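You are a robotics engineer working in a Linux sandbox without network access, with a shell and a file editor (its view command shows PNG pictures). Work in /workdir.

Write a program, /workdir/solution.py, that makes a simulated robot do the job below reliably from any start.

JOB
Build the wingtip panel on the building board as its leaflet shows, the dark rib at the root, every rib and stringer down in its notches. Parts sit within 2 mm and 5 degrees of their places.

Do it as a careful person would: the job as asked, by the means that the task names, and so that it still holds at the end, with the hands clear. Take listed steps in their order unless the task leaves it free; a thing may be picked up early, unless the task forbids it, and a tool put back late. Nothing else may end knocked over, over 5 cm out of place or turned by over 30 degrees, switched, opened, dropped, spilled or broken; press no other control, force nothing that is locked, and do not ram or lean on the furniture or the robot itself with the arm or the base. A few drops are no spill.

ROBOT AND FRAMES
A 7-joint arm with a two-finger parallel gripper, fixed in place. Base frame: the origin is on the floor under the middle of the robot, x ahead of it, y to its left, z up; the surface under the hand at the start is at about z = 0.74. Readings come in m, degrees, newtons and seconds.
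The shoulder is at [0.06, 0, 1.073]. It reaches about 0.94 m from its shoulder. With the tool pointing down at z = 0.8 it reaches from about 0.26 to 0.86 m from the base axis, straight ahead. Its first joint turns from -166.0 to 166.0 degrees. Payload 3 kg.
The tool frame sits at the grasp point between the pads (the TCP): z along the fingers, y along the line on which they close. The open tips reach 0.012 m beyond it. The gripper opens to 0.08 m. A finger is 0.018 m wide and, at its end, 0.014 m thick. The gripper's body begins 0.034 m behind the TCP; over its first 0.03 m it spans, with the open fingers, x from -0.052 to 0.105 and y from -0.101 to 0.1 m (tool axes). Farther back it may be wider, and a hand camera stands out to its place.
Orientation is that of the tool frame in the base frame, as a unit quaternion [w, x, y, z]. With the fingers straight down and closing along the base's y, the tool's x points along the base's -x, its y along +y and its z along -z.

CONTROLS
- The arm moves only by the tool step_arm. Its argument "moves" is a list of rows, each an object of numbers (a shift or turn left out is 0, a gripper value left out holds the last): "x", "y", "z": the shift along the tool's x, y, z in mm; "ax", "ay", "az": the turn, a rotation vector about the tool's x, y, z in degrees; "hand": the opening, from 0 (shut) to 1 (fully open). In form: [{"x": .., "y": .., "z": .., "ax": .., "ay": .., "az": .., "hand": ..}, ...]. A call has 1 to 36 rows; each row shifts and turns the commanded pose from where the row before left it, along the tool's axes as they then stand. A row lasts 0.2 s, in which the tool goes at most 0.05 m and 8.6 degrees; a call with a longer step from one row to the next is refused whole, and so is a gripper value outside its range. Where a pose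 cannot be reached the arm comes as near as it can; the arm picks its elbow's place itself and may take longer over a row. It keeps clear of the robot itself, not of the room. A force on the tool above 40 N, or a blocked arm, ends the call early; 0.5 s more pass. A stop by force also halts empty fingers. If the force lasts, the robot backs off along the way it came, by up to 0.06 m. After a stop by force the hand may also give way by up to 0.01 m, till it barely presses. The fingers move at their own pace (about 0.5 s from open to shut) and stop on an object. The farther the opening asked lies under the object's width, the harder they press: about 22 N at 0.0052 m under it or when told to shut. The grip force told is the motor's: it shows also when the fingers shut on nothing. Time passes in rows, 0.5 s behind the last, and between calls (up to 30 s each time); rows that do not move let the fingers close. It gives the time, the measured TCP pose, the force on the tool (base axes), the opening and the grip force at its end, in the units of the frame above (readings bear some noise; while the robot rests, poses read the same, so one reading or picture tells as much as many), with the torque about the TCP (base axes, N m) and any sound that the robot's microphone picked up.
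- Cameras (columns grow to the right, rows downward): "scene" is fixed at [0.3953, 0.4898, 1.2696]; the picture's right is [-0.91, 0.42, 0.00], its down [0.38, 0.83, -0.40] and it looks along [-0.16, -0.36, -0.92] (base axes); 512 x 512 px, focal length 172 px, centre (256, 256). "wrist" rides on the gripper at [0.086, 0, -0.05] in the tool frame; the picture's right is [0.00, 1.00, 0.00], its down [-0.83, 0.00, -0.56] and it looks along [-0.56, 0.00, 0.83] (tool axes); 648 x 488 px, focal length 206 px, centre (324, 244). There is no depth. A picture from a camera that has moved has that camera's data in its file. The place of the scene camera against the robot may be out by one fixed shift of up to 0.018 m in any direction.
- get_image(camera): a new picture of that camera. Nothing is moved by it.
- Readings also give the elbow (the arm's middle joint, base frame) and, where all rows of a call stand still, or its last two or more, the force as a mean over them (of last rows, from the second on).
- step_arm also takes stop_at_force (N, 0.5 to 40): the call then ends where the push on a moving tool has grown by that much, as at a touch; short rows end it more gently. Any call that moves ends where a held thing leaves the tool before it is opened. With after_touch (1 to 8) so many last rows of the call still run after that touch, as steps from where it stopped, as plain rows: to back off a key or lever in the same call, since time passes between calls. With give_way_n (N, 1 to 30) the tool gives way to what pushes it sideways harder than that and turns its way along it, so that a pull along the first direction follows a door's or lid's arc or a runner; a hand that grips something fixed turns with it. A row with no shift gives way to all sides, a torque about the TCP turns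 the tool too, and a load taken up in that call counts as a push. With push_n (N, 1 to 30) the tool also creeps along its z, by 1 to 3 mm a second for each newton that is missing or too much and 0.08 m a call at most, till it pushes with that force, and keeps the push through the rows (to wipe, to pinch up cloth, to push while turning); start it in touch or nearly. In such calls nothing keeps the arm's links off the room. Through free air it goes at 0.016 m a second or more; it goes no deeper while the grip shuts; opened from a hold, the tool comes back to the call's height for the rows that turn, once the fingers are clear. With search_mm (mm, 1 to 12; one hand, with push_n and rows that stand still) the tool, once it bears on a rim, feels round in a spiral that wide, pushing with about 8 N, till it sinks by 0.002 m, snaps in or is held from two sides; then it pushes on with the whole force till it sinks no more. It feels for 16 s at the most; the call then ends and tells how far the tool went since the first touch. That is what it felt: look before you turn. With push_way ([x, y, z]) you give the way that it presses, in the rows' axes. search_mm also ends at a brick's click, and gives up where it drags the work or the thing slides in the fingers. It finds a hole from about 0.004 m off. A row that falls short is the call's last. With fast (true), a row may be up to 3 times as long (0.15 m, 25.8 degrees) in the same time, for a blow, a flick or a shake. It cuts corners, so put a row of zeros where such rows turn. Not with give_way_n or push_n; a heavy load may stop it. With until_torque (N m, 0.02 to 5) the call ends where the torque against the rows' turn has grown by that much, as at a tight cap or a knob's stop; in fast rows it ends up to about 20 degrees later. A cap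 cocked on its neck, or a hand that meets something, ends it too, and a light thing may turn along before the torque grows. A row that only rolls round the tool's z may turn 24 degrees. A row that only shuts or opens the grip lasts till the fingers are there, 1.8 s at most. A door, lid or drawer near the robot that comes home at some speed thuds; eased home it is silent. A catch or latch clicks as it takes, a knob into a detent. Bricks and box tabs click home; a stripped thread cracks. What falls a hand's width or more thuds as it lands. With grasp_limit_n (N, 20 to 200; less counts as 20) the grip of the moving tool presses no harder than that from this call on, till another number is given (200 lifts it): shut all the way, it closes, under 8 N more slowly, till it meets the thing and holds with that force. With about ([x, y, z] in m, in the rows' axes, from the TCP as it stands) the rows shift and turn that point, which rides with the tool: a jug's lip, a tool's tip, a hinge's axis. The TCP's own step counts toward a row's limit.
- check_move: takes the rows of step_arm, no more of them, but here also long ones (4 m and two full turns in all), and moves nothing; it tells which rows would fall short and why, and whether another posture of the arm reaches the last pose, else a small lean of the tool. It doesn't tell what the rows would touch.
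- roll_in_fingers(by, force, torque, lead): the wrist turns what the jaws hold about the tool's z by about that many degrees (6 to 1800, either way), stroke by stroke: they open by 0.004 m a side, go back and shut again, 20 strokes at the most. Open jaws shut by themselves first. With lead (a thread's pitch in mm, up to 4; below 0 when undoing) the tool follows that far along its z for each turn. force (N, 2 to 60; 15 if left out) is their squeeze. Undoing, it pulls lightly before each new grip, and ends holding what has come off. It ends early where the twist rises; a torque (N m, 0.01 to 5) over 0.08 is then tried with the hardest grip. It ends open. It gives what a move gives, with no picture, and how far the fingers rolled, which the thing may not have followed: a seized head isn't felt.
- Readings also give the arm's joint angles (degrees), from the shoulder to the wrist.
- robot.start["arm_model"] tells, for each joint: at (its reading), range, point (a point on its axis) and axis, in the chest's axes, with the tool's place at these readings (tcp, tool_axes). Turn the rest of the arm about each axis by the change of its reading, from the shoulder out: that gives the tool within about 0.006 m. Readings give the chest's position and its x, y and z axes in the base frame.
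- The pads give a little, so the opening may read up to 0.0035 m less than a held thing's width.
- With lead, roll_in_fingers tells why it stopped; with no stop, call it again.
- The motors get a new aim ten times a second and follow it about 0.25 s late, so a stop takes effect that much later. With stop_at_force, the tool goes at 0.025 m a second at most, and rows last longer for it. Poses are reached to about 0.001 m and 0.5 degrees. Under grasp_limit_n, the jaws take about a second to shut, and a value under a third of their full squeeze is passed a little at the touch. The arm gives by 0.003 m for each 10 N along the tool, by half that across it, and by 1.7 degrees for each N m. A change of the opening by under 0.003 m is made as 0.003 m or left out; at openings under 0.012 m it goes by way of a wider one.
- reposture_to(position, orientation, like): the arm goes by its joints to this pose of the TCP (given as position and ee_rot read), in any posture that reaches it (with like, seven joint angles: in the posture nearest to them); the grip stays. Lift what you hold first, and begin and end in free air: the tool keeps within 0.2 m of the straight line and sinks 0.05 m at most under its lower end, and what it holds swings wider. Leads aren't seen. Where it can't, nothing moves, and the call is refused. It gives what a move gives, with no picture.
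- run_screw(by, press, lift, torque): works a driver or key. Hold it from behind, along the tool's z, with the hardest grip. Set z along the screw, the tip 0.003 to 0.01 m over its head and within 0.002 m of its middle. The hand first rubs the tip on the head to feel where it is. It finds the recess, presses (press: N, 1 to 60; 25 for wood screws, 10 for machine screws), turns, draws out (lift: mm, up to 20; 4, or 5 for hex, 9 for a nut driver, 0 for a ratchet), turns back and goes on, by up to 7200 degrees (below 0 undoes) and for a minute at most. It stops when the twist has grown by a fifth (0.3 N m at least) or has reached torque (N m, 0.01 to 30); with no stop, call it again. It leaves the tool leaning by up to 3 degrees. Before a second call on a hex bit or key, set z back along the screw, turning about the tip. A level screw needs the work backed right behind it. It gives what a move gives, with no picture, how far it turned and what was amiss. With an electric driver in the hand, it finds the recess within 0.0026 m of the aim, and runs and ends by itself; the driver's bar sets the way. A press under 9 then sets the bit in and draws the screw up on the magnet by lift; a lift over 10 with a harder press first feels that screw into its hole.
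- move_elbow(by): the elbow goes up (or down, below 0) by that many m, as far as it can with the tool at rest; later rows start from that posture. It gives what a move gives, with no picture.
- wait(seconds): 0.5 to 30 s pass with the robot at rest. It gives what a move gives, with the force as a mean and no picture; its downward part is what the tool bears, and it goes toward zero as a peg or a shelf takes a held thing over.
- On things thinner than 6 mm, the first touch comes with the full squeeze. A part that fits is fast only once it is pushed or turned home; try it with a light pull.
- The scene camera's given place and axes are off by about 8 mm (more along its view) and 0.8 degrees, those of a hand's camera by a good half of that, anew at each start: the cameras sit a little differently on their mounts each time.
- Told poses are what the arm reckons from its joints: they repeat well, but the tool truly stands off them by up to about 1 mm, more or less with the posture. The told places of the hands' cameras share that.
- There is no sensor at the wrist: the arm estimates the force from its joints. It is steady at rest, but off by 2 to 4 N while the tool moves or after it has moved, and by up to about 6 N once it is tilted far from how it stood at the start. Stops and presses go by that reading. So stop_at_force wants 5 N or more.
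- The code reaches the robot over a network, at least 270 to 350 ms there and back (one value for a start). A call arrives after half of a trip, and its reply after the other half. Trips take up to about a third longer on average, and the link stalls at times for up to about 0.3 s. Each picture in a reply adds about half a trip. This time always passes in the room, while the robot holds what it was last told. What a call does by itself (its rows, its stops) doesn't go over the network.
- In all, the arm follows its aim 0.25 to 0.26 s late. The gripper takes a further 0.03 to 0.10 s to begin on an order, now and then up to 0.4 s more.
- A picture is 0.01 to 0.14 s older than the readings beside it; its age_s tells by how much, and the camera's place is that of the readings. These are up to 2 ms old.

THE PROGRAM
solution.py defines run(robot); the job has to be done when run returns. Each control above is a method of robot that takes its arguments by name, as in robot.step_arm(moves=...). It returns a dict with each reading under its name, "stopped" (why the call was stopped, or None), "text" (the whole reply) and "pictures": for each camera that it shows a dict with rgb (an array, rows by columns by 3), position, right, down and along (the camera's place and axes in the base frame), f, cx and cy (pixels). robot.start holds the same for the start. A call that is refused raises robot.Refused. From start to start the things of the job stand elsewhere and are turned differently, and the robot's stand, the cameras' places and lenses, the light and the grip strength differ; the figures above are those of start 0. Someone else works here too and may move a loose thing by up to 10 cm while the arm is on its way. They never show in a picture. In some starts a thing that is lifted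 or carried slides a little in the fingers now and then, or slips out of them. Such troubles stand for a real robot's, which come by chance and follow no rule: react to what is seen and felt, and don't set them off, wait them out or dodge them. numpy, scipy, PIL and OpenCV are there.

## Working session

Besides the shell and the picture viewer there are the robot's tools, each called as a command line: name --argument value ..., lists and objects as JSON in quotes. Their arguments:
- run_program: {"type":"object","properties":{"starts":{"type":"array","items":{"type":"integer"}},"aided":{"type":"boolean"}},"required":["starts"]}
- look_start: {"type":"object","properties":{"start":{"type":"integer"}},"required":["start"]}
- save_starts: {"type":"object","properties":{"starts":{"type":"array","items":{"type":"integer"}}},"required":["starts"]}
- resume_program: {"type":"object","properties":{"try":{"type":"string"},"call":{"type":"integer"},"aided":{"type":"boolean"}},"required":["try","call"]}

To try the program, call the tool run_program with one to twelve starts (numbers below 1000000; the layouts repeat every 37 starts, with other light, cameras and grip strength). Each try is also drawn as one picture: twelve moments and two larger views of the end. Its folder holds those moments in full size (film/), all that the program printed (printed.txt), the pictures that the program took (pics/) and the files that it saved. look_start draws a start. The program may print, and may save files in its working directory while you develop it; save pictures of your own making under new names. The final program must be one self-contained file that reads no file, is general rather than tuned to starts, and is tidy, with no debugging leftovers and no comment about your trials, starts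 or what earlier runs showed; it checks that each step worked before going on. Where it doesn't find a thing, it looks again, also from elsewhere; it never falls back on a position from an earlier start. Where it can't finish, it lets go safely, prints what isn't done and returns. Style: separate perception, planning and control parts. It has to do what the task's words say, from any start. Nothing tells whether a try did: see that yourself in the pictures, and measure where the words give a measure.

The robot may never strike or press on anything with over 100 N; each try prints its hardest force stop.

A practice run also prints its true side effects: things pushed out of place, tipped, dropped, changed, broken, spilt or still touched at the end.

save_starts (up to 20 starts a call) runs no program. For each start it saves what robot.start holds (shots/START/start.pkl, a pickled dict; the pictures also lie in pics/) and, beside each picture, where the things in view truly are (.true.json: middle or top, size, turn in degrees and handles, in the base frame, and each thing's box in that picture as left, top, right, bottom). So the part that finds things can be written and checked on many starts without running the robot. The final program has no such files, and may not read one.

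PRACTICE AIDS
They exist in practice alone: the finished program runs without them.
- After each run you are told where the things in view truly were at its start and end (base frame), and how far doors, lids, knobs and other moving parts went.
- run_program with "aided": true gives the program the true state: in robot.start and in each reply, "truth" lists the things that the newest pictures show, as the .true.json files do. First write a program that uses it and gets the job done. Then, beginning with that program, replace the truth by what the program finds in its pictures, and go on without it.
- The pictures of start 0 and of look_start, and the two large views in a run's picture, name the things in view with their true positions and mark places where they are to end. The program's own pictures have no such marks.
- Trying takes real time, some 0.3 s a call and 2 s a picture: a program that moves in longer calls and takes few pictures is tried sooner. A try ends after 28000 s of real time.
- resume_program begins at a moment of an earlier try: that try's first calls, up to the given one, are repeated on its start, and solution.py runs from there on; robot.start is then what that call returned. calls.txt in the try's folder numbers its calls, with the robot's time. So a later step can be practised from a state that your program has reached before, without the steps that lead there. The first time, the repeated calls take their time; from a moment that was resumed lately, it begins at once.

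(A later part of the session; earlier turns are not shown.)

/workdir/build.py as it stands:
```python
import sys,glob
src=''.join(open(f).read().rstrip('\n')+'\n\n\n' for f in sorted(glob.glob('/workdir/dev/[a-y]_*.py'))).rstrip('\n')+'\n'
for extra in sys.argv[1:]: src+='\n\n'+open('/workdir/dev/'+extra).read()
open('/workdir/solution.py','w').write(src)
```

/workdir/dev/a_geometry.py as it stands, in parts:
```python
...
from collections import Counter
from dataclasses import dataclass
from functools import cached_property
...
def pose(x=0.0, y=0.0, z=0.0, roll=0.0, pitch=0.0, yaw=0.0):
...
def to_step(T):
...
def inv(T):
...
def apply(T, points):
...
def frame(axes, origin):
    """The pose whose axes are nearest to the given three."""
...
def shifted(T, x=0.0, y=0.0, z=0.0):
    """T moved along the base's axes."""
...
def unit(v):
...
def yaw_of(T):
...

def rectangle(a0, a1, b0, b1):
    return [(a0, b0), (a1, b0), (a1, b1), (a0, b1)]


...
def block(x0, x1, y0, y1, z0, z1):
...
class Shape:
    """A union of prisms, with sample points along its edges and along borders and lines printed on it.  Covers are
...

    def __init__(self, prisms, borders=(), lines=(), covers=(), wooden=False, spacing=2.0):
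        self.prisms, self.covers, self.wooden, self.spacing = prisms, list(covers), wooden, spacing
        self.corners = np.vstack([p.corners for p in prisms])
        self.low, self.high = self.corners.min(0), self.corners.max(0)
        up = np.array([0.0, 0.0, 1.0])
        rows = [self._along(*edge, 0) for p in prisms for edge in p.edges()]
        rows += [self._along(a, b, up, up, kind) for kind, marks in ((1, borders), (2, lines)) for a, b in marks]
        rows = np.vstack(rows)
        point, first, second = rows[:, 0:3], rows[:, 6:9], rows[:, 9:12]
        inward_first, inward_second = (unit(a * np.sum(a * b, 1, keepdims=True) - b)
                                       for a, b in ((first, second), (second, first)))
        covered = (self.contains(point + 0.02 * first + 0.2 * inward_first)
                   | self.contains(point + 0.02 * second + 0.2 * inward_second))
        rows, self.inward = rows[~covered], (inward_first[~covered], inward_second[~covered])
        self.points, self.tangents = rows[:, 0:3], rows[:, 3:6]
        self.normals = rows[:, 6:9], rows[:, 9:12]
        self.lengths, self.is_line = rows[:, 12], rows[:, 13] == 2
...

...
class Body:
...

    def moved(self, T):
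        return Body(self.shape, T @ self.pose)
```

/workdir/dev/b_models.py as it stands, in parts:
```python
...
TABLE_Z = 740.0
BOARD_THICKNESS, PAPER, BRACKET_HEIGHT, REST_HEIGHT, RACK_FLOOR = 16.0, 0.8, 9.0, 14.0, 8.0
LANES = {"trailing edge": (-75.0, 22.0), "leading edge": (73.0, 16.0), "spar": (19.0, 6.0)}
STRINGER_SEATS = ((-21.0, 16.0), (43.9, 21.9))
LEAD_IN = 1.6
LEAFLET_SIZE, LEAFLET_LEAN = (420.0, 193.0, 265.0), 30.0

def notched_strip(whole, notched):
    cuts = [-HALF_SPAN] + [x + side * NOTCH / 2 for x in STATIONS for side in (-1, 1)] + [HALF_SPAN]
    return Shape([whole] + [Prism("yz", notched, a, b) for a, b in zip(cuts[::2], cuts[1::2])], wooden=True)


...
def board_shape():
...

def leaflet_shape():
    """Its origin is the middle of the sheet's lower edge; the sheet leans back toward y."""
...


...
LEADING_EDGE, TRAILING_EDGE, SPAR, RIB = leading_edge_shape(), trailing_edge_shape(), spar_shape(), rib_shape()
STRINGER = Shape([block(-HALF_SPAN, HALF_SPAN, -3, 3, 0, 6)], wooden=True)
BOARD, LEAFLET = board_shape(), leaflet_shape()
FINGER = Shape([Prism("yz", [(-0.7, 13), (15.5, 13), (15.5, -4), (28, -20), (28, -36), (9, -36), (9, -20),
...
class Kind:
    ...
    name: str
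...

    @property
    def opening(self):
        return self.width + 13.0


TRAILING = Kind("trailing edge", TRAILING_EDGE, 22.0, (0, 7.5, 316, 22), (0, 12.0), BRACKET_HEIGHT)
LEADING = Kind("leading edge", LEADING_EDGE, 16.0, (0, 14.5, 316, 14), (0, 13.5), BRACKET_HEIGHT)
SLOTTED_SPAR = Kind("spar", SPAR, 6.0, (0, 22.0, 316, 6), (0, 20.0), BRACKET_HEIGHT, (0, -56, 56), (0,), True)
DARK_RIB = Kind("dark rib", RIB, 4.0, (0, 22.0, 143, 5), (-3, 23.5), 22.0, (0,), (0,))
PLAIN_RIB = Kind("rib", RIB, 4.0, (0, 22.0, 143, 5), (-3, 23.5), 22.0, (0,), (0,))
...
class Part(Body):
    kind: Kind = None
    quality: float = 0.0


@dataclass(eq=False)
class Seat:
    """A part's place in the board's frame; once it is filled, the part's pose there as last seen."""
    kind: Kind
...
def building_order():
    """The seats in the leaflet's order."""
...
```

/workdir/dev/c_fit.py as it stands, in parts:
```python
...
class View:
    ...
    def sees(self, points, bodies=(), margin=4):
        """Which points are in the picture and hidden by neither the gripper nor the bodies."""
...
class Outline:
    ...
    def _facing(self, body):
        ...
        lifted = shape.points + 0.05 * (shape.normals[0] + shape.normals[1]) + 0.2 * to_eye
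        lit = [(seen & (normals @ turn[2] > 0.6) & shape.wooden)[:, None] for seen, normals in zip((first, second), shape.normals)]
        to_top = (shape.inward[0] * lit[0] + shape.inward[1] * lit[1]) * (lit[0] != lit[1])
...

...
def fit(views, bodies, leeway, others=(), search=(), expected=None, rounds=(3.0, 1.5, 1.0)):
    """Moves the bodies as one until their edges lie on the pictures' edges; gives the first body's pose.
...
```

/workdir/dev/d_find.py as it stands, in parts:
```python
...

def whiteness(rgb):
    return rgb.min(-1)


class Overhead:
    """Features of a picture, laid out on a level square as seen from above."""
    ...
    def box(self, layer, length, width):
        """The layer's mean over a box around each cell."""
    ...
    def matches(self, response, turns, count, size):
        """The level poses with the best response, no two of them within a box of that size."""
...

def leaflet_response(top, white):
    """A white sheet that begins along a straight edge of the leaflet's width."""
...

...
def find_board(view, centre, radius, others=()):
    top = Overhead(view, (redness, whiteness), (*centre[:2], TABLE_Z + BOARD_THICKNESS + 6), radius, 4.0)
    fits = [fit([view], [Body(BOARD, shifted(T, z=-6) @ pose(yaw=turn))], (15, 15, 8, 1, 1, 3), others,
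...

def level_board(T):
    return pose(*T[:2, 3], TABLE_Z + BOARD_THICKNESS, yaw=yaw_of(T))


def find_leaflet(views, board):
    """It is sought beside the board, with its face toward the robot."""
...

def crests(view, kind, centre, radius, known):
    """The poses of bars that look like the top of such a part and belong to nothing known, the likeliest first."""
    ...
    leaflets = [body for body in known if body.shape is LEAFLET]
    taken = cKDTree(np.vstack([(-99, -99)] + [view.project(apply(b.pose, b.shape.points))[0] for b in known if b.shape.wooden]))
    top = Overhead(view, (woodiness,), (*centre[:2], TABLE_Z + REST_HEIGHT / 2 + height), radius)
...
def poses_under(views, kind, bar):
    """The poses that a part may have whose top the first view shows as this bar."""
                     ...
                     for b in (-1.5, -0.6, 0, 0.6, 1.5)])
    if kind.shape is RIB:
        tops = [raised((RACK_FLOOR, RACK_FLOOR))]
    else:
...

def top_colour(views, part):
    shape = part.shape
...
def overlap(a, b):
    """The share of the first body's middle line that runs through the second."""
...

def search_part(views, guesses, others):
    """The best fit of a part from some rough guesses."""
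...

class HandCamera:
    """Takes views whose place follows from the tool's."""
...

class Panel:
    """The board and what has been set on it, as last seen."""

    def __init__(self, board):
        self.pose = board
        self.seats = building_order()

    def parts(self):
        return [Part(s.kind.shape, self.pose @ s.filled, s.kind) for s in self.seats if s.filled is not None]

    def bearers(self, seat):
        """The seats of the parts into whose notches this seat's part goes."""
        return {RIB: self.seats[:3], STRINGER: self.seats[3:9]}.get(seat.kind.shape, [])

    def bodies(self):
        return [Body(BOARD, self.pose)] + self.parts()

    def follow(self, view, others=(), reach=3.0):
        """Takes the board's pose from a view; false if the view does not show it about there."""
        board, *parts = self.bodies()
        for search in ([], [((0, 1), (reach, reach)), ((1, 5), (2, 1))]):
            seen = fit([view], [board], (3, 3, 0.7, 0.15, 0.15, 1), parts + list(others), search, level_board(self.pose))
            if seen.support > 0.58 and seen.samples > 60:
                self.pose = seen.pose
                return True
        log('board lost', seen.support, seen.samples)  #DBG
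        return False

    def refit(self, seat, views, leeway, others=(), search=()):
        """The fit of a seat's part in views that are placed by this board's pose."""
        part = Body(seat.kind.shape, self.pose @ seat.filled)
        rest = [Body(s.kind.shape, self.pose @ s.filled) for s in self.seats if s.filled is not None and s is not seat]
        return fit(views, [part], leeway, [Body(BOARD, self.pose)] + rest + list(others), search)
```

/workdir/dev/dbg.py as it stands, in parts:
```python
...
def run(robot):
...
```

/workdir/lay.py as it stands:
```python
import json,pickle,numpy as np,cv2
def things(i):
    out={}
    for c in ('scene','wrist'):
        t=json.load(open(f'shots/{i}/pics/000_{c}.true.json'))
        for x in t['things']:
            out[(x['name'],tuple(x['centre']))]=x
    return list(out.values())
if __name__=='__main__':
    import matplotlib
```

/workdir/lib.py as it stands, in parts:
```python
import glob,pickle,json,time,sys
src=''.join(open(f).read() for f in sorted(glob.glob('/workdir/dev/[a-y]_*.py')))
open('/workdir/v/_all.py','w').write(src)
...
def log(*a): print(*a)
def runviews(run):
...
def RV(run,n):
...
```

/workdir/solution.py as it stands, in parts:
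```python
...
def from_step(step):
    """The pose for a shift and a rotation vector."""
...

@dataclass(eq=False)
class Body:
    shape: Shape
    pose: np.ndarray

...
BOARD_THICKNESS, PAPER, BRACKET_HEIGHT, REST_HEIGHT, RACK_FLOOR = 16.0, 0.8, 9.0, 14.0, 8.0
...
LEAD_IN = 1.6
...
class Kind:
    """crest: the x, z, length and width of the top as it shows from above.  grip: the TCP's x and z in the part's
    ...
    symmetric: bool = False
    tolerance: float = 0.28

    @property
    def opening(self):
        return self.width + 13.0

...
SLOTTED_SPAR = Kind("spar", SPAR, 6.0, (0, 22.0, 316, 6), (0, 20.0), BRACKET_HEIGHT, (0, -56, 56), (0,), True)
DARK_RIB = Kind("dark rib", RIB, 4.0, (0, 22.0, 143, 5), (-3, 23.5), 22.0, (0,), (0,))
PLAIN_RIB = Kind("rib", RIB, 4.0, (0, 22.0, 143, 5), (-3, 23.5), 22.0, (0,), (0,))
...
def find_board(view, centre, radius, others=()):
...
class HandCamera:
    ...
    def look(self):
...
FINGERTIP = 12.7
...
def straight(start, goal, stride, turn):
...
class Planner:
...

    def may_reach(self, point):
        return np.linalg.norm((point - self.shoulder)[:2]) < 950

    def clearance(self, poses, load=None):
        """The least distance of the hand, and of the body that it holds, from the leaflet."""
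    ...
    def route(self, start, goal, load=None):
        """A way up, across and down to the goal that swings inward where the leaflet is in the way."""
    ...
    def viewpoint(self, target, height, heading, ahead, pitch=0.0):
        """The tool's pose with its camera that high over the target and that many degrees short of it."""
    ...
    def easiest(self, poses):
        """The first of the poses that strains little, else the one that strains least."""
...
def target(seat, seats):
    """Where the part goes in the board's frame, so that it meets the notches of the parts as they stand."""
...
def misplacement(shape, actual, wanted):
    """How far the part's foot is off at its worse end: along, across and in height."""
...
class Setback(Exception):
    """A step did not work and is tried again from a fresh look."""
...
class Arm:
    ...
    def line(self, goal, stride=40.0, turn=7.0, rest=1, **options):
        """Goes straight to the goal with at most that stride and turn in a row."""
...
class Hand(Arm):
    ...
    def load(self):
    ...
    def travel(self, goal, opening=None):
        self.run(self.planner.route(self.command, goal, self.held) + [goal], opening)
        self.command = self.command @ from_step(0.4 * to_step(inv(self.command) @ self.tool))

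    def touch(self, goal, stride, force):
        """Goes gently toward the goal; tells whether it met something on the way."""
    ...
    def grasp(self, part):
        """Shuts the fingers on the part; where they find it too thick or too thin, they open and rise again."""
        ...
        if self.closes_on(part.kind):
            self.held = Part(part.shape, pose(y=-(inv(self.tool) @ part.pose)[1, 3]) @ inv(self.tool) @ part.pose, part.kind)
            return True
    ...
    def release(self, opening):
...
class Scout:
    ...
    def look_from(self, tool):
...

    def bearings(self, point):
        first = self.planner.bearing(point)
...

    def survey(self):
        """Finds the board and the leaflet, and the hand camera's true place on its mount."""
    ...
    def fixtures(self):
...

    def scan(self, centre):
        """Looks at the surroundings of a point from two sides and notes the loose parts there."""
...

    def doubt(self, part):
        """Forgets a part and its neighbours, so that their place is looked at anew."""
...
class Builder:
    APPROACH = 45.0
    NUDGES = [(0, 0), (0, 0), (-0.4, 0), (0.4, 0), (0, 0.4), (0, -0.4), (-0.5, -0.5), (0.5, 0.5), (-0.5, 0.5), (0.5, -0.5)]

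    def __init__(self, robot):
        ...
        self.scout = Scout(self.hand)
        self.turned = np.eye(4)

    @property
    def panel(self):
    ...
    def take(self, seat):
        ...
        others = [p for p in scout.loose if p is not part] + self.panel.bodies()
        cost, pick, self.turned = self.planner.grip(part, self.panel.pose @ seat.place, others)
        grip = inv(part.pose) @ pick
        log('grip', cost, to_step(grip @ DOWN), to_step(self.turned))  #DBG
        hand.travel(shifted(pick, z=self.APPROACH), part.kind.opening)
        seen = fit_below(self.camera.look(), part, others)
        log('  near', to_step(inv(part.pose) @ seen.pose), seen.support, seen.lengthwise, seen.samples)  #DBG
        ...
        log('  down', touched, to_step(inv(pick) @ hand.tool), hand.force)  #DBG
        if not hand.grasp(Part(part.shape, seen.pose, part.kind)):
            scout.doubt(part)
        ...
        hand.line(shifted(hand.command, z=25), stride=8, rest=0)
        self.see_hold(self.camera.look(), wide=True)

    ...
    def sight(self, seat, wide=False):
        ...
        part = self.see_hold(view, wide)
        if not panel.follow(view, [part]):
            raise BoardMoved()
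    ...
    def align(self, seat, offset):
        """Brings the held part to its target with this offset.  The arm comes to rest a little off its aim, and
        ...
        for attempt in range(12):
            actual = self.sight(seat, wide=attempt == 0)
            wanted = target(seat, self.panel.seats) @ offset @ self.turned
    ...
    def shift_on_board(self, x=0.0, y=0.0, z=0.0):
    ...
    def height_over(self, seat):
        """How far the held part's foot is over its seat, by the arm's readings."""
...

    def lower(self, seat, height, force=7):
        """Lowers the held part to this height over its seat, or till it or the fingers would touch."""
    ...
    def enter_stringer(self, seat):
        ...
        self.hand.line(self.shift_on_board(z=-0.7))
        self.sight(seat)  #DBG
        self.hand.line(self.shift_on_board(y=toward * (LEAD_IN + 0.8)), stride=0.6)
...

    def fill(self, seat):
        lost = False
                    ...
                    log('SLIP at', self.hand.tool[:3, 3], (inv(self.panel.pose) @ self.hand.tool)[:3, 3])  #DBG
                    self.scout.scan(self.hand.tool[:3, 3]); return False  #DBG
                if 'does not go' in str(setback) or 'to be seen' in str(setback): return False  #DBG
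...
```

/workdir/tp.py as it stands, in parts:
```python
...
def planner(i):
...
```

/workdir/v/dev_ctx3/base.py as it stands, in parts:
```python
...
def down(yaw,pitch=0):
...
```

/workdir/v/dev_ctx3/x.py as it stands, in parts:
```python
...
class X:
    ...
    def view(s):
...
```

```bash
cd /workdir && python3 - <<'EOF'
def sub(f,a,b,n=1):
    s=open(f).read(); assert a in s,(f,a); open(f,'w').write(s.replace(a,b,n))
def cut(f,a,b,new):
    s=open(f).read(); i=s.index(a); j=s.index(b,i); open(f,'w').write(s[:i]+new+s[j:])
A,B,C,D,E,F,G=['dev/'+n for n in 'a_geometry.py b_models.py c_fit.py d_find.py e_plan.py f_control.py g_job.py'.split()]
sub(A,'import dataclass','import dataclass, replace')
sub(A,'''    def moved(self, T):
        return Body(self.shape, T @ self.pose)''','''    is_pale = False

    def at(self, T):
        return replace(self, pose=T)

    def moved(self, T):
        return self.at(T @ self.pose)''')
sub(A,'covers=(), wooden=False, spacing=2.0):','covers=(), spacing=2.0):')
sub(A,'self.prisms, self.covers, self.wooden, self.spacing = prisms, list(covers), wooden, spacing','self.prisms, self.covers, self.spacing = prisms, list(covers), spacing')
s=open(B).read().replace(', wooden=True',''); open(B,'w').write(s)
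sub(B,'''    quality: float = 0.0
''','''    quality: float = 0.0

    @property
    def is_pale(self):
        return self.kind is not DARK_RIB
''')
sub(B,'''    @property
    def opening(self):
        return self.width + 13.0
''','''    @property
    def opening(self):
        return self.width + 13.0

    def at(self, T):
        return Part(self.shape, T, self)
''')
sub(B,'def leaflet_shape():','''def rack_shape():
    """The ribs stand along its x."""
    rails = [block(x - 2.4, x + 2.4, -100, 100, 7.2, 11.5) for x in (-77.1, 77.1)]
    return Shape([block(-80.8, 80.8, -100, 100, 0, 7.2)] + rails)


def leaflet_shape():''')
sub(B,'BOARD, LEAFLET = board_shape(), leaflet_shape()','BOARD, RACK, LEAFLET = board_shape(), rack_shape(), leaflet_shape()')
sub(B,'LEAD_IN = 1.6','LEAD_IN = 1.6\nRACK_SLOTS = (-85.0, -51.0, -17.0, 17.0, 51.0, 85.0)')
s=open(B).read().replace('(-3, 23.5)','(3, 23.5)'); open(B,'w').write(s)
sub(C,'& shape.wooden)','& body.is_pale)')
sub(D,'def whiteness','''def blueness(rgb):
    return np.clip(6 * (rgb[..., 2] - rgb[..., 0]) / (rgb[..., 2] + rgb[..., 0] + 10) - 0.4, 0, 1)


def whiteness''')
sub(D,'def leaflet_response','''def rack_response(top, blue):
    """A blue plate of the rack's size with no blue around it."""
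    blue = np.nan_to_num(blue)
    return 2 * top.box(blue, 162, 200) - top.box(blue, 182, 220) * 1.6


def leaflet_response''')
sub(D,'def crests(','''def find_rack(view, centre, radius, others):
    top = Overhead(view, (blueness,), (*centre[:2], TABLE_Z + RACK_FLOOR), radius, 4.0)
    fits = [fit([view], [Body(RACK, shifted(T, z=-RACK_FLOOR) @ pose(yaw=turn))], (20, 20, 2, 0.5, 0.5, 5), others,
                [((0, 1), (25, 25)), ((1, 5), (8, 8)), ((0, 5), (8, 3))])
            for score, T in top.matches(rack_response, range(0, 180, 4), 2, (250, 250)) if score > 0.08 for turn in (0, 90)]
    return max(fits, key=lambda f: f.quality, default=None)


def find_ribs(views, rack, others):
    """The ribs that stand in the rack's slots."""
    ribs = []
    for y in RACK_SLOTS:
        slot = level(rack.pose @ pose(y=y), TABLE_Z + RACK_FLOOR)
        trials = []
        for kind, turn in itertools.product((PLAIN_RIB, DARK_RIB), (0, 180)):
            seen = fit(views, [kind.at(slot @ pose(yaw=turn))], (3, 2, 0.3, 1, 0.2, 1), [rack] + others,
                       [((0, 1), (5, 3))], rounds=(2.0, 1.0))
            rib = Part(RIB, seen.pose, kind, seen.quality)
            red, green, blue = top_colour(views, rib)
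            if blue < 0.88 * red and (green < 0.8 * red) == (kind is DARK_RIB):
                trials.append(rib)
        log('   slot', [(t.kind.name, round(t.quality, 2)) for t in trials], (red, green, blue))  #DBG
        ribs += sorted(trials, key=lambda rib: rib.quality)[-1:]
    return [rib for rib in ribs if rib.quality > 0.45]


def crests(''')
sub(D,'''def level_board(T):
    return pose(*T[:2, 3], TABLE_Z + BOARD_THICKNESS, yaw=yaw_of(T))


''','')
sub(A,'def rectangle(','''def level(T, height):
    return pose(*T[:2, 3], height, yaw=yaw_of(T))


def rectangle(''')
sub(B,'LANES = {','BOARD_Z = TABLE_Z + BOARD_THICKNESS\nLANES = {')
sub(D,'(*centre[:2], TABLE_Z + BOARD_THICKNESS + 6)','(*centre[:2], BOARD_Z + 6)')
sub(D,'for b in known if b.shape.wooden]','for b in known if isinstance(b, Part)]')
cut(D,'''    if kind.shape is RIB:
        tops =''','def top_colour','''    top = max(map(raised, itertools.product(range(0, 25, 2), repeat=2)), key=contrast)
    return [top @ pose(yaw=turn) @ pose(-x, 0, -height) for turn in ((0,) if kind.symmetric else (0, 180))]


''')
cut(D,'def search_part(','class HandCamera','''def find_strips(views, wanted, centre, radius, known):
    """Loose strips around a point, the likeliest first; wanted tells how many there may be of each kind."""
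    trials = []
    for kind, count in wanted.items():
        search = [((1, 2), (4, 4)), ((4, 5), (1.5, 2)), ((0, 1), (25, 2))] + [((1, 3), (5, 12))] * (kind is SLOTTED_SPAR)
        leeway = (30, 8, 3, 5 if kind is SLOTTED_SPAR else 0.5, 2, 3)
        for bar in crests(views[0], kind, centre, radius, known)[:count + 4]:
            seen = max((fit(views, [kind.at(T)], leeway, known, search, rounds=(2.0, 1.0))
                        for T in poses_under(views, kind, bar)), key=lambda f: f.quality)
            part = Part(kind.shape, seen.pose, kind, seen.quality * min(1.0, seen.samples / 100))
            red, _, blue = top_colour(views, part)
            if blue < 0.88 * red and all(v.sees(part.pose[None, :3, 3]) for v in views):
                trials.append(part)
    found = []
    for part in sorted(trials, key=lambda p: 0.2 * (p.shape is STRINGER) - p.quality):
        room = sum(p.kind is part.kind for p in found) < wanted[part.kind]
        if part.quality > 0.5 and room and all(overlap(part, p) < 0.4 for p in found):
            found.append(part)
    return found


def fit_below(view, part, others):
    """The fit of a part from just over it, before it is taken."""
    fits = [fit([view], [part], (3, 2, 0.5, 0.5, 0.2, 1), others, search)
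            for search in ([((1, 5), (3, 1))], [((1, 5), (5, 2)), ((0, 1), (6, 1))])]
    return max(fits, key=lambda f: f.quality)


def fit_held(view, part, others, play=(0.03, 0.03, 0.03)):
    """The fit of a part between the fingers.  Seen end on, it tells little of how it sits along the pads, so its x, z and
    pitch keep within the play, unless a wide search shows clearly that it has slid."""
    def seated(T):
        local = inv(view.tool) @ T
        across = np.array([0.0, np.sign(local[1, 1]), 0.0])
        along = unit(local[:3, 0] * (1, 0, 1))
        return view.tool @ frame([along, across, np.cross(along, across)], local[:3, 3] * (1, 0, 1))

    def fitted(T, x, z, pitch, search=()):
        return fit([view], [part.at(T)], (x, 0.6, z, 0.5, pitch, 0.7), others, search, seated(T), (1.5, 1.0))

    kept = fitted(part.pose, *play)
    if kept.support > 0.85 and kept.lengthwise > 0.7:
        return kept
    search = [((0, 2, 4), (5, 6, 5))] if part.shape is RIB else [((2, 4), (8, 7)), ((0,), (20,)), ((0, 2, 4), (2, 2, 1))]
    slid = max((fitted(fitted(part.pose, 3, 3, 3, s).pose, 3, 3, 3) for s in (search, ())), key=lambda f: f.quality)
    log('  slid?', kept.support, kept.lengthwise, slid.support, slid.lengthwise, to_step(inv(part.pose) @ slid.pose)[::2])  #DBG
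    return slid if slid.quality > kept.quality + 0.12 else kept


''')
s=open(D).read(); s=s[:s.index('class Panel')]+'''class Panel:
    """The board and what has been set on it, as last seen."""

    def __init__(self, board):
        self.pose = board
        self.seats = building_order()

    def parts(self, but=None):
        return [s.kind.at(self.pose @ s.filled) for s in self.seats if s.filled is not None and s is not but]

    def bodies(self, but=None):
        return [Body(BOARD, self.pose)] + self.parts(but)

    def bearers(self, seat):
        """The seats of the parts into whose notches this seat's part goes."""
        return {RIB: self.seats[:3], STRINGER: self.seats[3:9]}.get(seat.kind.shape, [])

    def follow(self, view, others=(), reach=0.0):
        """Takes the board's pose from a view; false if the view does not show it about there."""
        def fitted(search):
            return fit([view], self.bodies(), (3, 3, 0.7, 0.15, 0.15, 1), others, search, level(self.pose, BOARD_Z))

        seen = fitted(())
        if reach or seen.support < 0.65:
            seen = max(seen, fitted([((0, 1), (reach + 6, reach + 6)), ((1, 5), (2, 1))]), key=lambda f: f.support)
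        log('  follow', seen.support, seen.samples, to_step(inv(self.pose) @ seen.pose))  #DBG
        if seen.support < 0.5 or seen.samples < 60:
            return False
        self.pose = seen.pose
        return True

    def refit(self, seat, views, leeway, others=(), search=()):
        """The fit of a seat's part in views that are placed by this board's pose."""
        return fit(views, [seat.kind.at(self.pose @ seat.filled)], leeway, self.bodies(seat) + list(others), search)
'''; open(D,'w').write(s)
EOF
cat > t22.py <<'EOF'
from lib import *
import re
from lay import things
# rack finder on stored overviews and scans
for r in ('021_start0','021_start1','021_start3'):
    i=int(r.split('start')[1]); R=[t for t in things(i) if t['name'].endswith(' rib')]; c=np.mean([t['centre'] for t in R],0)*1000
    vs=runviews(r); print(r,c,R[0]['yaw']+90)
    for n,(tool,*_) in vs.items():
        if tool[2,3]>1050:
            v=RV(r,n); t=time.time(); b=np.degrees(np.arctan2(tool[1,3],tool[0,3]-60))
            f=find_rack(v,apply(pose(yaw=b),(600,0,0)),600,[])
            print('  ',n,round(b),f and (f.pose[:3,3]-c,round(yaw_of(f.pose)%180,1),round(f.support,2),round(f.lengthwise,2)),round(time.time()-t,1))
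EOF
python3 t22.py
```

```text
021_start0 [168.   665.67 763.  ] 22.0
   2 52 (array([ -0.26,  -4.95, -23.17]), 22.3, np.float64(0.59), np.float64(0.58)) 0.3
   12 52 (array([ -1.66,   1.06, -22.76]), 22.3, np.float64(0.62), np.float64(0.55)) 0.2
   120 52 (array([ 453.07, -391.49,  -23.47]), 135.4, np.float64(0.58), np.float64(0.48)) 0.3
   134 2 (array([ 245.73, -965.32,  -22.95]), 133.1, np.float64(0.29), np.float64(0.34)) 0.3
   149 52 (array([ 454.16, -391.91,  -23.55]), 135.3, np.float64(0.58), np.float64(0.48)) 0.2
   315 52 (array([  1.99,  -8.59, -22.78]), 22.6, np.float64(0.55), np.float64(0.6)) 0.2
   380 52 (array([ -3.48,  -0.56, -23.18]), 22.5, np.float64(0.73), np.float64(0.63)) 0.2
   384 2 (array([ 467.08, -386.45,  -22.95]), 44.4, np.float64(0.37), np.float64(0.42)) 0.3
   386 102 (array([ -1.61,  -0.72, -22.99]), 22.4, np.float64(0.74), np.float64(0.55)) 0.3
   388 -48 (array([  216.44, -1548.86,   -23.04]), 7.0, np.float64(0.34), np.float64(0.42)) 0.2
021_start1 [120.  655.5 763. ] 14.0
   2 53 (array([ 516.36, -528.68,  -22.  ]), 146.4, np.float64(0.6), np.float64(0.65)) 0.3
   12 53 (array([ 502.93, -557.67,  -23.03]), 146.2, np.float64(0.5), np.float64(0.64)) 0.3
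   124 53 (array([ 478.43, -477.02,  -23.51]), 146.3, np.float64(0.5), np.float64(0.33)) 0.3
   247 53 (array([ 19.88, -12.34, -22.78]), 103.8, np.float64(0.52), np.float64(0.44)) 0.3
   265 53 (array([ 20.14, -13.5 , -22.85]), 103.9, np.float64(0.57), np.float64(0.5)) 0.2
   295 53 (array([ 20.22, -15.21, -22.9 ]), 103.7, np.float64(0.52), np.float64(0.51)) 0.3
   311 53 (array([-15.53, -23.87, -22.99]), 103.7, np.float64(0.4), np.float64(0.43)) 0.2
   400 53 (array([ 23.22, -25.74, -23.02]), 103.8, np.float64(0.53), np.float64(0.52)) 0.2
   414 3 (array([ 333.63, -897.66,  -22.94]), 134.6, np.float64(0.31), np.float64(0.5)) 0.3
   428 111 (array([-12.93, -14.52, -22.94]), 103.1, np.float64(0.57), np.float64(0.44)) 0.2
   466 53 (array([ -2.38,  -2.12, -21.72]), 14.1, np.float64(0.66), np.float64(0.6)) 0.2
   480 3 (array([ 287.68, -962.71,  -22.88]), 133.4, np.float64(0.38), np.float64(0.47)) 0.3
   501 57 (array([  0.79,   8.34, -23.14]), 14.2, np.float64(0.58), np.float64(0.65)) 0.3
021_start3 [242.  752.5 763. ] 55.0
   2 53 (array([ -3.3 ,  19.58, -22.67]), 62.6, np.float64(0.6), np.float64(0.49)) 0.3
   12 52 (array([ -2.79,   3.38, -23.07]), 55.3, np.float64(0.61), np.float64(0.63)) 0.2
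   96 53 (array([ -0.9 ,   0.72, -22.95]), 55.6, np.float64(0.68), np.float64(0.61)) 0.2
   315 52 (array([ -2.97,   2.16, -23.03]), 56.1, np.float64(0.77), np.float64(0.66)) 0.2
```

```bash
cd /workdir && cat > t22.py <<'EOF'
from lib import *
import re
from lay import things
for r in ('021_start0','021_start1','021_start3'):
    i=int(r.split('start')[1]); R=[t for t in things(i) if t['name'].endswith(' rib')]; c=np.mean([t['centre'] for t in R],0)*1000
    vs=runviews(r); print(r,c,R[0]['yaw']+90)
    for n,(tool,P,*_) in vs.items():
        b=np.degrees(np.arctan2(tool[1,3],tool[0,3]-60))
        if tool[2,3]>1050 and abs(b-52)<10:
            v=RV(r,n)
            top = Overhead(v, (blueness,), (*apply(pose(yaw=b),(600,0,0))[:2], TABLE_Z + RACK_FLOOR), 600, 4.0)
            print('  over',n,[(round(s,2),int(np.linalg.norm((T[:3,3]-c)[:2]))) for s,T in top.matches(rack_response, range(0, 180, 10), 3, (250, 250))])
        elif 900<tool[2,3]<1050 and np.linalg.norm((tool[:3,3]-c)[:2])<130:
            v=RV(r,n); f=find_rack(v,c+(40,-30,0),250,[])
            print('  near',n,f and ((f.pose[:3,3]-c)[:2],round(yaw_of(f.pose)%180,1),round(float(f.support),2),round(float(f.lengthwise),2)))
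EOF
python3 t22.py
```

```text
021_start0 [168.   665.67 763.  ] 22.0
  over 2 [(0.11, 17), (0.11, 643), (0.1, 649)]
  over 12 [(0.11, 11), (0.11, 639), (0.1, 651)]
  over 120 [(0.14, 640), (0.13, 646), (0.12, 10)]
  near 122 (array([-4.55,  7.71]), 22.4, 0.71, 0.85)
  near 124 (array([-6.59, 13.5 ]), 22.3, 0.8, 0.89)
  near 145 (array([-6.86, 11.7 ]), 22.4, 0.77, 0.86)
  over 149 [(0.14, 639), (0.13, 646), (0.11, 10)]
  near 155 (array([-1.49, -1.02]), 22.4, 0.87, 0.9)
  near 157 (array([-3.56,  5.46]), 22.4, 0.78, 0.91)
  over 315 [(0.62, 8), (0.16, 134), (0.16, 119)]
  near 317 (array([-1.47, -0.74]), 22.4, 0.92, 0.94)
  near 319 (array([-0.99, -0.68]), 22.5, 0.93, 0.93)
  over 380 [(0.64, 6), (0.19, 130), (0.17, 125)]
021_start1 [120.  655.5 763. ] 14.0
  over 2 [(0.12, 30), (0.08, 744), (0.07, 673)]
  over 12 [(0.11, 42), (0.08, 750), (0.07, 705)]
  over 124 [(0.14, 697), (0.13, 738), (0.12, 30)]
  near 126 (array([-1.73,  1.26]), 13.9, 0.82, 0.9)
  near 128 (array([-4.76, 15.28]), 13.8, 0.79, 0.9)
  over 247 [(0.2, 32), (0.14, 697), (0.13, 738)]
  over 265 [(0.2, 31), (0.14, 696), (0.13, 738)]
  over 295 [(0.2, 38), (0.14, 689), (0.13, 737)]
  over 311 [(0.2, 30), (0.14, 697), (0.13, 738)]
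  over 400 [(0.42, 30), (0.14, 697), (0.13, 738)]
  near 410 (array([-1.34,  0.15]), 13.9, 0.85, 0.9)
  near 412 (array([-0.71, -0.  ]), 13.9, 0.88, 0.94)
  over 466 [(0.52, 27), (0.14, 698), (0.13, 124)]
  near 476 (array([-0.97,  0.14]), 13.9, 0.89, 0.93)
  near 478 (array([-0.52,  0.12]), 13.9, 0.89, 0.94)
  over 501 [(0.49, 16), (0.12, 131), (0.1, 125)]
  near 503 (array([4.16, 0.91]), 13.8, 0.79, 0.81)
  near 509 (array([ 4.04, -0.04]), 13.8, 0.81, 0.84)
021_start3 [242.  752.5 763. ] 55.0
  over 2 [(0.24, 2), (0.09, 126), (0.08, 139)]
  over 12 [(0.24, 11), (0.08, 142), (0.08, 142)]
  over 96 [(0.23, 10), (0.13, 653), (0.12, 720)]
  near 98 (array([-0.5 , -0.01]), 55.6, 0.83, 0.88)
  near 100 (array([-0.89,  0.4 ]), 55.7, 0.84, 0.91)
  over 315 [(0.62, 3), (0.17, 125), (0.16, 130)]
```

```bash
cd /workdir && cat > ed.py <<'EOF'
def sub(f,a,b,n=1):
    s=open(f).read(); assert a in s,(f,a); open(f,'w').write(s.replace(a,b,n))
def cut(f,a,b,new):
    s=open(f).read(); i=s.index(a); j=s.index(b,i) if b else len(s); open(f,'w').write(s[:i]+new+s[j:])
A,B,C,D,E,F,G=['/workdir/dev/'+n for n in 'a_geometry.py b_models.py c_fit.py d_find.py e_plan.py f_control.py g_job.py'.split()]
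EOF
python3 - <<'EOF'
from ed import *
sub(D,'''    """A blue plate of the rack's size with no blue around it."""
    blue = np.nan_to_num(blue)
''','''    """A blue plate of the rack's size, barred by ribs, with no blue around it."""
    blue = cv2.morphologyEx(np.nan_to_num(blue), cv2.MORPH_CLOSE, np.ones((int(100 / top.cell) | 1, 3)))
''')
EOF
python3 t22.py | grep -v near
```

```text
021_start0 [168.   665.67 763.  ] 22.0
  over 2 [(0.21, 54), (0.18, 641), (0.17, 649)]
  over 12 [(0.22, 61), (0.17, 637), (0.17, 630)]
  over 120 [(0.22, 54), (0.2, 648), (0.19, 644)]
  over 149 [(0.21, 52), (0.2, 647), (0.19, 643)]
  over 315 [(0.63, 8), (0.2, 648), (0.19, 644)]
  over 380 [(0.64, 6), (0.2, 647), (0.19, 644)]
021_start1 [120.  655.5 763. ] 14.0
  over 2 [(0.22, 47), (0.15, 719), (0.15, 685)]
  over 12 [(0.21, 57), (0.15, 722), (0.15, 686)]
  over 124 [(0.21, 56), (0.21, 694), (0.19, 750)]
  over 247 [(0.43, 13), (0.21, 694), (0.19, 750)]
  over 265 [(0.43, 10), (0.2, 694), (0.19, 750)]
  over 295 [(0.43, 13), (0.2, 692), (0.19, 739)]
  over 311 [(0.43, 13), (0.2, 693), (0.19, 750)]
  over 400 [(0.47, 38), (0.2, 694), (0.19, 750)]
  over 466 [(0.53, 27), (0.21, 694), (0.19, 751)]
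  over 501 [(0.53, 9), (0.12, 137), (0.11, 118)]
021_start3 [242.  752.5 763. ] 55.0
  over 2 [(0.45, 6), (0.15, 127), (0.13, 649)]
  over 12 [(0.46, 8), (0.14, 134), (0.12, 648)]
  over 96 [(0.45, 10), (0.2, 641), (0.18, 734)]
  over 315 [(0.62, 3), (0.2, 642), (0.19, 723)]
```

```bash
cd /workdir && python3 - <<'EOF'
from ed import *
cut(D,'def find_rack(','def find_ribs','''def blue_plates(view, centre, radius, count):
    top = Overhead(view, (blueness,), (*centre[:2], TABLE_Z + RACK_FLOOR), radius, 4.0)
    return [level(T, TABLE_Z) for score, T in top.matches(rack_response, range(0, 180, 5), count, (300, 300)) if score > 0.1]


def find_rack(view, centre, others):
    search = [((0, 1), (25, 25)), ((1, 5), (8, 8)), ((0, 5), (8, 3))]
    return max((fit([view], [Body(RACK, T @ pose(yaw=turn))], (20, 20, 2, 0.5, 0.5, 5), others, search)
                for T in blue_plates(view, centre, 260, 2) for turn in (0, 90)), key=lambda f: f.quality, default=None)


''')
sub(F,'''        self.run(self.planner.route(self.command, goal, self.held) + [goal], opening)
        self.command = self.command @ from_step(0.4 * to_step(inv(self.command) @ self.tool))
''','''        """Goes to the goal by the planner's route; tells whether it got there."""
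        poses = self.planner.route(self.command, goal, self.held)
        for _ in range(3):
            self.run(poses + [goal], opening)
            astray = to_step(inv(self.command) @ self.tool)
            if np.linalg.norm(astray) < 2.5:
                self.command = self.command @ from_step(0.4 * astray)
                return True
            log('ASTRAY', astray, self.joints, self.reply['text'][:300])  #DBG
            self.command = self.tool
            poses = straight(self.tool, goal, 40.0, 7.0)
        return False
''')
sub(F,'self.held = Part(part.shape, pose(y=-(inv(self.tool) @ part.pose)[1, 3]) @ inv(self.tool) @ part.pose, part.kind)','''self.held = part.moved(inv(self.tool))
            self.held.pose[1, 3] = 0.0''')
sub(E,'''    def may_reach(self, point):
        return np.linalg.norm((point - self.shoulder)[:2]) < 950

''','')
cut(G,'    def bearings(','    def survey','''    def overviews(self, near, turns=(0, -25, 25)):
        """Overviews toward a point and to both sides of it, each with the middle of what it shows."""
        first = self.planner.bearing(near)
        for turn in turns:
            yield self.overview(first + turn), self.planner.shoulder + apply(pose(yaw=first + turn), (560, 0, 0))

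    def sightings_of_board(self, near):
        """Overviews that show the board, each with the board's rough pose."""
        for overview, middle in self.overviews(near):
            seen = find_board(overview, middle, 600, self.hand.load())
            log('board?', seen and seen.support)  #DBG
            if seen and seen.support > 0.35:
                yield overview, level(seen.pose, BOARD_Z)

''')
cut(G,'    def scan(','    def doubt','''    def is_on_bench(self, point):
        return np.linalg.norm((point - self.panel.pose[:3, 3])[:2]) < 620

    def look_at(self, centre, height, headings, aheads=(22, 30)):
        return self.look_from(self.planner.easiest([self.planner.viewpoint(centre, height, heading, ahead)
                                                    for ahead in aheads for heading in headings]))

    def scan_for_strips(self, centre):
        """Looks at the surroundings of a point from two sides and notes the loose strips there."""
        centre, bearing = np.array([*centre[:2], TABLE_Z + REST_HEIGHT]), self.planner.bearing(centre)
        views = [self.look_at(centre, height, bearing + np.array(turns)) for height, turns in ((260, (0, 30, -30)), (220, (70, -70)))]
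        wanted = Counter(s.kind for s in self.panel.seats if s.filled is None and s.kind.shape is not RIB)
        found = find_strips(views, wanted, centre, 330, self.fixtures())
        log('scan', centre)  #DBG
        for p in found: log('  found', p.kind.name, p.pose[:3, 3], yaw_of(p.pose), to_step(pose(yaw=-yaw_of(p.pose)) @ p.pose)[3:5], p.quality)  #DBG
        self.loose = found + [p for p in self.loose if p.shape is RIB or np.linalg.norm(p.pose[:3, 3] - centre) > 150
                              and all(overlap(p, q) < 0.4 for q in found)]

    def scan_for_ribs(self, centre):
        """Looks for the rack near a point, then along its slots, and notes the ribs in them."""
        centre, bearing = np.array([*centre[:2], TABLE_Z + RACK_FLOOR]), self.planner.bearing(centre)
        seen = find_rack(self.look_at(centre, 240, bearing + np.array((0, 30, -30))), centre, self.fixtures())
        log('rack?', centre, seen and (seen.pose[:3, 3], yaw_of(seen.pose), seen.quality))  #DBG
        if seen is None or seen.quality < 0.66:
            return
        views = [self.look_at(seen.pose[:3, 3], 200, [yaw_of(seen.pose) + end + turn for turn in turns for end in (0, 180)], (20, 30, 38))
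                 for turns in ((0, 12, -12), (30, -30))]
        seen = fit(views[:1], [Body(RACK, seen.pose)], (5, 20, 1, 0.3, 0.3, 2), self.fixtures(), [((0, 1), (6, 25))])
        found = find_ribs(views, Body(RACK, seen.pose), self.fixtures())
        log('rack', seen.pose[:3, 3], yaw_of(seen.pose), seen.quality, [(p.kind.name[0], round(float(p.quality), 2), int(yaw_of(p.pose))) for p in found])  #DBG
        self.loose = found + [p for p in self.loose if p.shape is not RIB]

    def places_to_look(self, kind):
        """Where a part of that kind may be: where one was glimpsed or missed, then where an overview shows its like."""
        while self.leads:
            yield self.leads.pop()
        yield from [p.pose[:3, 3] for p in self.loose if p.kind is kind][:1]
        for overview, middle in self.overviews(self.panel.pose[:3, 3]):
            scanned = []
            for _ in range(3):
                known = self.fixtures() + [p for p in self.loose if p.quality > 0.7]
                likes = blue_plates(overview, middle, 600, 5) if kind.shape is RIB else crests(overview, kind, middle, 600, known)
                places = [T[:3, 3] for T in likes if self.is_on_bench(T[:3, 3])]
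                places = [p for p in places if all(np.linalg.norm(p - q) > 110 for q in scanned)][:1]
                scanned += places
                yield from places

    def locate(self, kind):
        places = self.places_to_look(kind)
        scan, good = (self.scan_for_ribs, 0.45) if kind.shape is RIB else (self.scan_for_strips, 0.62)
        while True:
            parts = [p for p in self.loose if p.kind is kind and p.quality > good]
            if parts:
                return max(parts, key=lambda p: p.quality)
            place = next(places, None)
            if place is None:
                raise Setback(f"no {kind.name} is to be seen")
            scan(place)

''')
sub(G,'''        hand.travel(shifted(pick, z=self.APPROACH), part.kind.opening)
''','''        if not hand.travel(shifted(pick, z=self.APPROACH), part.kind.opening):
            self.refused.append(pick)
            raise Setback(f"the arm does not reach the {part.kind.name} this way")
''')
sub(G,'seat.place, others)','seat.place, others, self.refused)')
sub(G,'''        self.turned = np.eye(4)
''','''        self.turned = np.eye(4)
        self.refused = []
''')
sub(G,'hand.grasp(Part(part.shape, seen.pose, part.kind))','hand.grasp(part.at(seen.pose))')
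cut(G,'        self.see_hold(self.camera.look(), wide=True)','        if not panel.follow(view, [part])','''        self.see_hold(self.camera.look(), (0.7, 0.7, 1.5) if part.shape is RIB else None)

    def see_hold(self, view, play=None):
        """Updates the part's pose in the hand from a view and gives the part in the base frame."""
        held = self.hand.held
        part = held.moved(view.tool)
        seen = fit_held(view, part, self.panel.parts(), play or held.kind.play)
        log('  hold' if not play else '  HOLD', to_step(inv(part.pose) @ seen.pose), seen.support, seen.lengthwise, self.hand.opening)  #DBG
        held.pose = inv(view.tool) @ seen.pose
        return part.at(seen.pose)

    def sight(self, seat):
        """The held part's pose in the board's frame, from one picture of both."""
        view, panel = self.camera.look(), self.panel
        part = self.see_hold(view)
''')
sub(G,'self.sight(seat, wide=attempt == 0)','self.sight(seat)')
cut(G,'    def lower(','    def fill(','''    def lower(self, seat, height):
        """Lowers the held part to this height over its seat, or till it or the fingers would touch."""
        depth = min(self.height_over(seat) - height, (inv(self.panel.pose) @ self.hand.tool)[2, 3] - FINGERTIP - 1.5)
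        touched = self.hand.touch(self.shift_on_board(z=-depth), stride=1.5, force=6)
        log('DOWN', touched, depth, self.height_over(seat), self.hand.force, self.hand.torque)  #DBG
        return touched

    def lead_in(self, seat):
        """Sets the stringer on the notches' lower rims and slides it up to the higher ones."""
        toward = -np.sign(seat.place[1, 3])
        if self.lower(seat, NOTCH_RIM - 1.2):
            self.hand.line(self.shift_on_board(z=-1.2))
        self.hand.line(self.shift_on_board(y=toward * (LEAD_IN + 0.6)), stride=0.6)
        log('  slid', to_step(inv(target(seat, self.panel.seats) @ self.turned) @ self.sight(seat)), self.hand.force)  #DBG
        self.hand.line(self.shift_on_board(y=-toward * 0.4))

    def work_in(self, seat):
        """Lowers the part into its seat; where it is held up, it is lifted a little and tried a hair to the side."""
        last = np.zeros(2)
        for offset in seat.kind.feels:
            if any(offset):
                x, y, _ = seat.place[:3, :3] @ (*(offset - last), 0)
                self.hand.run([self.shift_on_board(z=2.0)] + [self.shift_on_board(x, y, 2.0)] * 2)
            last = np.array(offset)
            self.lower(seat, -1.0)
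            if self.height_over(seat) < seat.kind.caught:
                return True
        return False

    def settle(self, seat):
        """Brings a part that is in its seat fully down.  A strip is laid against its brackets on one side and at the root,
        so that the notches of all three line up."""
        if self.panel.bearers(seat):
            self.hand.line(self.shift_on_board(z=-np.clip(self.height_over(seat), 0, 3)), stride=1)
        else:
            self.hand.line(self.shift_on_board(-0.9, 0.8 * np.sign(seat.place[1, 3])))

    def set_down(self, seat):
        hand, kind = self.hand, seat.kind
        hover = pose(0, np.sign(seat.place[1, 3]) * LEAD_IN * (kind.shape is STRINGER), kind.entry + 3.0)
        over_seat = self.panel.pose @ shifted(target(seat, self.panel.seats) @ hover, z=14)
        hand.travel(over_seat @ self.turned @ inv(hand.held.pose))
        for along, across in self.NUDGES:
            self.align(seat, pose(along, across) @ hover)
            top = hand.command
            if kind.shape is STRINGER:
                self.lead_in(seat)
            if self.work_in(seat):
                actual = self.sight(seat)
                log('  sits', (along, across), to_step(inv(seat.place @ self.turned) @ actual))  #DBG
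                if misplacement(kind.shape, actual, seat.place @ self.turned)[2] < kind.caught + 1:
                    self.settle(seat)
                    hand.release(max(12.0, kind.width + 8))
                    seat.filled = target(seat, self.panel.seats)
                    hand.line(shifted(hand.command, z=40), stride=10, rest=0)
                    return
            else: log('  stuck', (along, across), to_step(inv(seat.place @ self.turned) @ self.sight(seat)))  #DBG
            hand.line(top, stride=4)
        raise Setback(f"the {kind.name} does not go into its seat")

''')
sub(G,'self.scout.scan(self.hand.tool[:3, 3]); return False','self.scout.scan_for_strips(self.hand.tool[:3, 3]); return False')
sub(G,"NUDGES = [(0, 0), (0, 0), (-0.4, 0), (0.4, 0), (0, 0.4), (0, -0.4), (-0.5, -0.5), (0.5, 0.5), (-0.5, 0.5), (0.5, -0.5)]","NUDGES = [(0, 0), (0, 0), (0, 0.4), (0, -0.4), (-0.5, 0), (0.5, 0), (0, 0)]")
sub(D,'def fit_held(view, part, others, play=(0.03, 0.03, 0.03)):','def fit_held(view, part, others, play):')
sub(B,'LEAD_IN = 1.6','NOTCH_RIM, LEAD_IN = 5.2, 1.6')
sub(B,'''    tolerance: float = 0.28
''','''    tolerance: float = 0.28
    play: tuple = (1.0, 0.7, 1.0)
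    caught: float = 4.0
    feels: tuple = ((0, 0), (0, 0.5), (0, -0.5), (0.5, 0), (-0.5, 0))
''')
cut(B,'DARK_RIB = Kind','\n\n@dataclass(eq=False)\nclass Part','''PLAIN_RIB = Kind("rib", RIB, 4.0, (0, 22.0, 143, 5), (3, 23.5), 22.0, (0,), (0,), play=(0.03, 0.03, 0.03), caught=5.0,
                 feels=((0, 0), (-0.5, 0), (0.5, 0), (-1, 0), (-0.3, 0.4), (-0.3, -0.4), (1, 0)))
DARK_RIB = replace(PLAIN_RIB, name="dark rib")
SQUARE_STRINGER = Kind("stringer", STRINGER, 6.0, (0, 6.0, 316, 6), (0, 13.0), 8.5, (63, 0, -56), (0,), True, 0.6,
                       play=(0.5, 0.03, 0.01), caught=3.5, feels=((0, 0), (0, 0.5), (0, -0.5)))
''')
EOF
python3 build.py dbg.py && python3 -c "import ast;ast.parse(open('solution.py').read())"; cat > t23.py <<'EOF'
from lib import *
for r,ns,c in (('021_start0',(155,157),(168,665,748)),('021_start3',(98,100),(242,752,748)),('021_start1',(126,128),(120,655,748)),('021_start1',(410,412),(120,655,748))):
    views=[RV(r,n) for n in ns]; t=time.time()
    f=find_rack(views[0],np.array(c),[])
    print(r,f.pose[:3,3],f.quality)
    print([(p.kind.name,p.pose[:2,3],int(yaw_of(p.pose))) for p in find_ribs(views,Body(RACK,f.pose),[])],time.time()-t)
EOF
python3 t23.py | sed 's/np.float..//g'
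```

```text
021_start0 [162.26 675.27 740.71] 0.80139299443989
   slot [] ((63.228966), (77.72268), (98.36684))
   slot [] ((55.133778), (69.24103), (88.623886))
   slot [] ((45.530037), (61.16124), (82.21013))
   slot [] ((40.347816), (53.08878), (70.57515))
   slot [] ((34.51334), (42.77443), (53.874756))
   slot [('dark rib', (0.25)), ('dark rib', (0.34))] ((78.77547), (55.197796), (38.97724))
[] 0.6521365642547607
021_start3 [241.5  752.48 741.04] 0.8522893758570338
   slot [('rib', (0.79)), ('rib', (0.48))] ((174.96556), (159.06348), (133.57234))
   slot [('rib', (0.79)), ('rib', (0.45))] ((154.05664), (139.7785), (115.18734))
   slot [('rib', (0.3)), ('dark rib', (0.77)), ('dark rib', (0.36))] ((69.72036), (52.05829), (50.237785))
   slot [('rib', (0.84)), ('rib', (0.36))] ((136.23358), (121.70267), (96.90312))
   slot [('rib', (0.8))] ((37.24592), (43.72654), (53.894196))
   slot [('rib', (0.77)), ('dark rib', (0.36))] ((89.59212), (68.290695), (50.634026))
[('rib', array([312.16, 704.44]), 55), ('rib', array([284.3 , 723.95]), 55), ('dark rib', array([256.  , 743.15]), 55), ('rib', array([227.83, 762.56]), 55), ('rib', array([199.49, 781.78]), 55), ('rib', array([171.39, 800.97]), 55)] 0.4882822036743164
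021_start1 [118.28 656.73 741.46] 0.850942065299888
   slot [('rib', (0.76)), ('rib', (0.47))] ((188.01126), (173.5787), (142.6724))
   slot [('rib', (0.74))] ((151.62935), (140.60983), (116.35445))
   slot [('dark rib', (0.68))] ((45.401443), (50.525482), (60.683334))
   slot [('rib', (0.8))] ((32.1109), (46.728184), (64.293076))
   slot [('rib', (0.8))] ((37.17933), (44.248493), (52.82734))
   slot [('rib', (0.83)), ('dark rib', (0.36))] ((81.9615), (64.03934), (44.447212))
[('rib', array([139.11, 572.83]), 13), ('rib', array([131.15, 605.96]), 13), ('dark rib', array([122.88, 638.87]), 13), ('rib', array([115.04, 672.32]), 13), ('rib', array([106.91, 705.49]), 13), ('rib', array([ 98.71, 738.52]), 13)] 0.4613656997680664
021_start1 [118.65 655.65 741.73] 0.8741291948458139
   slot [] ((63.06453), (90.01846), (125.88018))
   slot [] ((60.54172), (86.51553), (121.55022))
   slot [] ((47.161858), (70.93327), (101.572464))
   slot [('rib', (0.74))] ((146.46593), (136.7649), (113.9857))
   slot [('rib', (0.74)), ('rib', (0.32))] ((46.37405), (55.898586), (68.53482))
   slot [('rib', (0.76)), ('rib', (0.32)), ('dark rib', (0.36))] ((69.52707), (53.010887), (38.60444))
[('rib', array([115.08, 672.45]), 13), ('rib', array([107.12, 705.55]), 13), ('rib', array([ 98.95, 738.6 ]), 13)] 0.48931288719177246
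```

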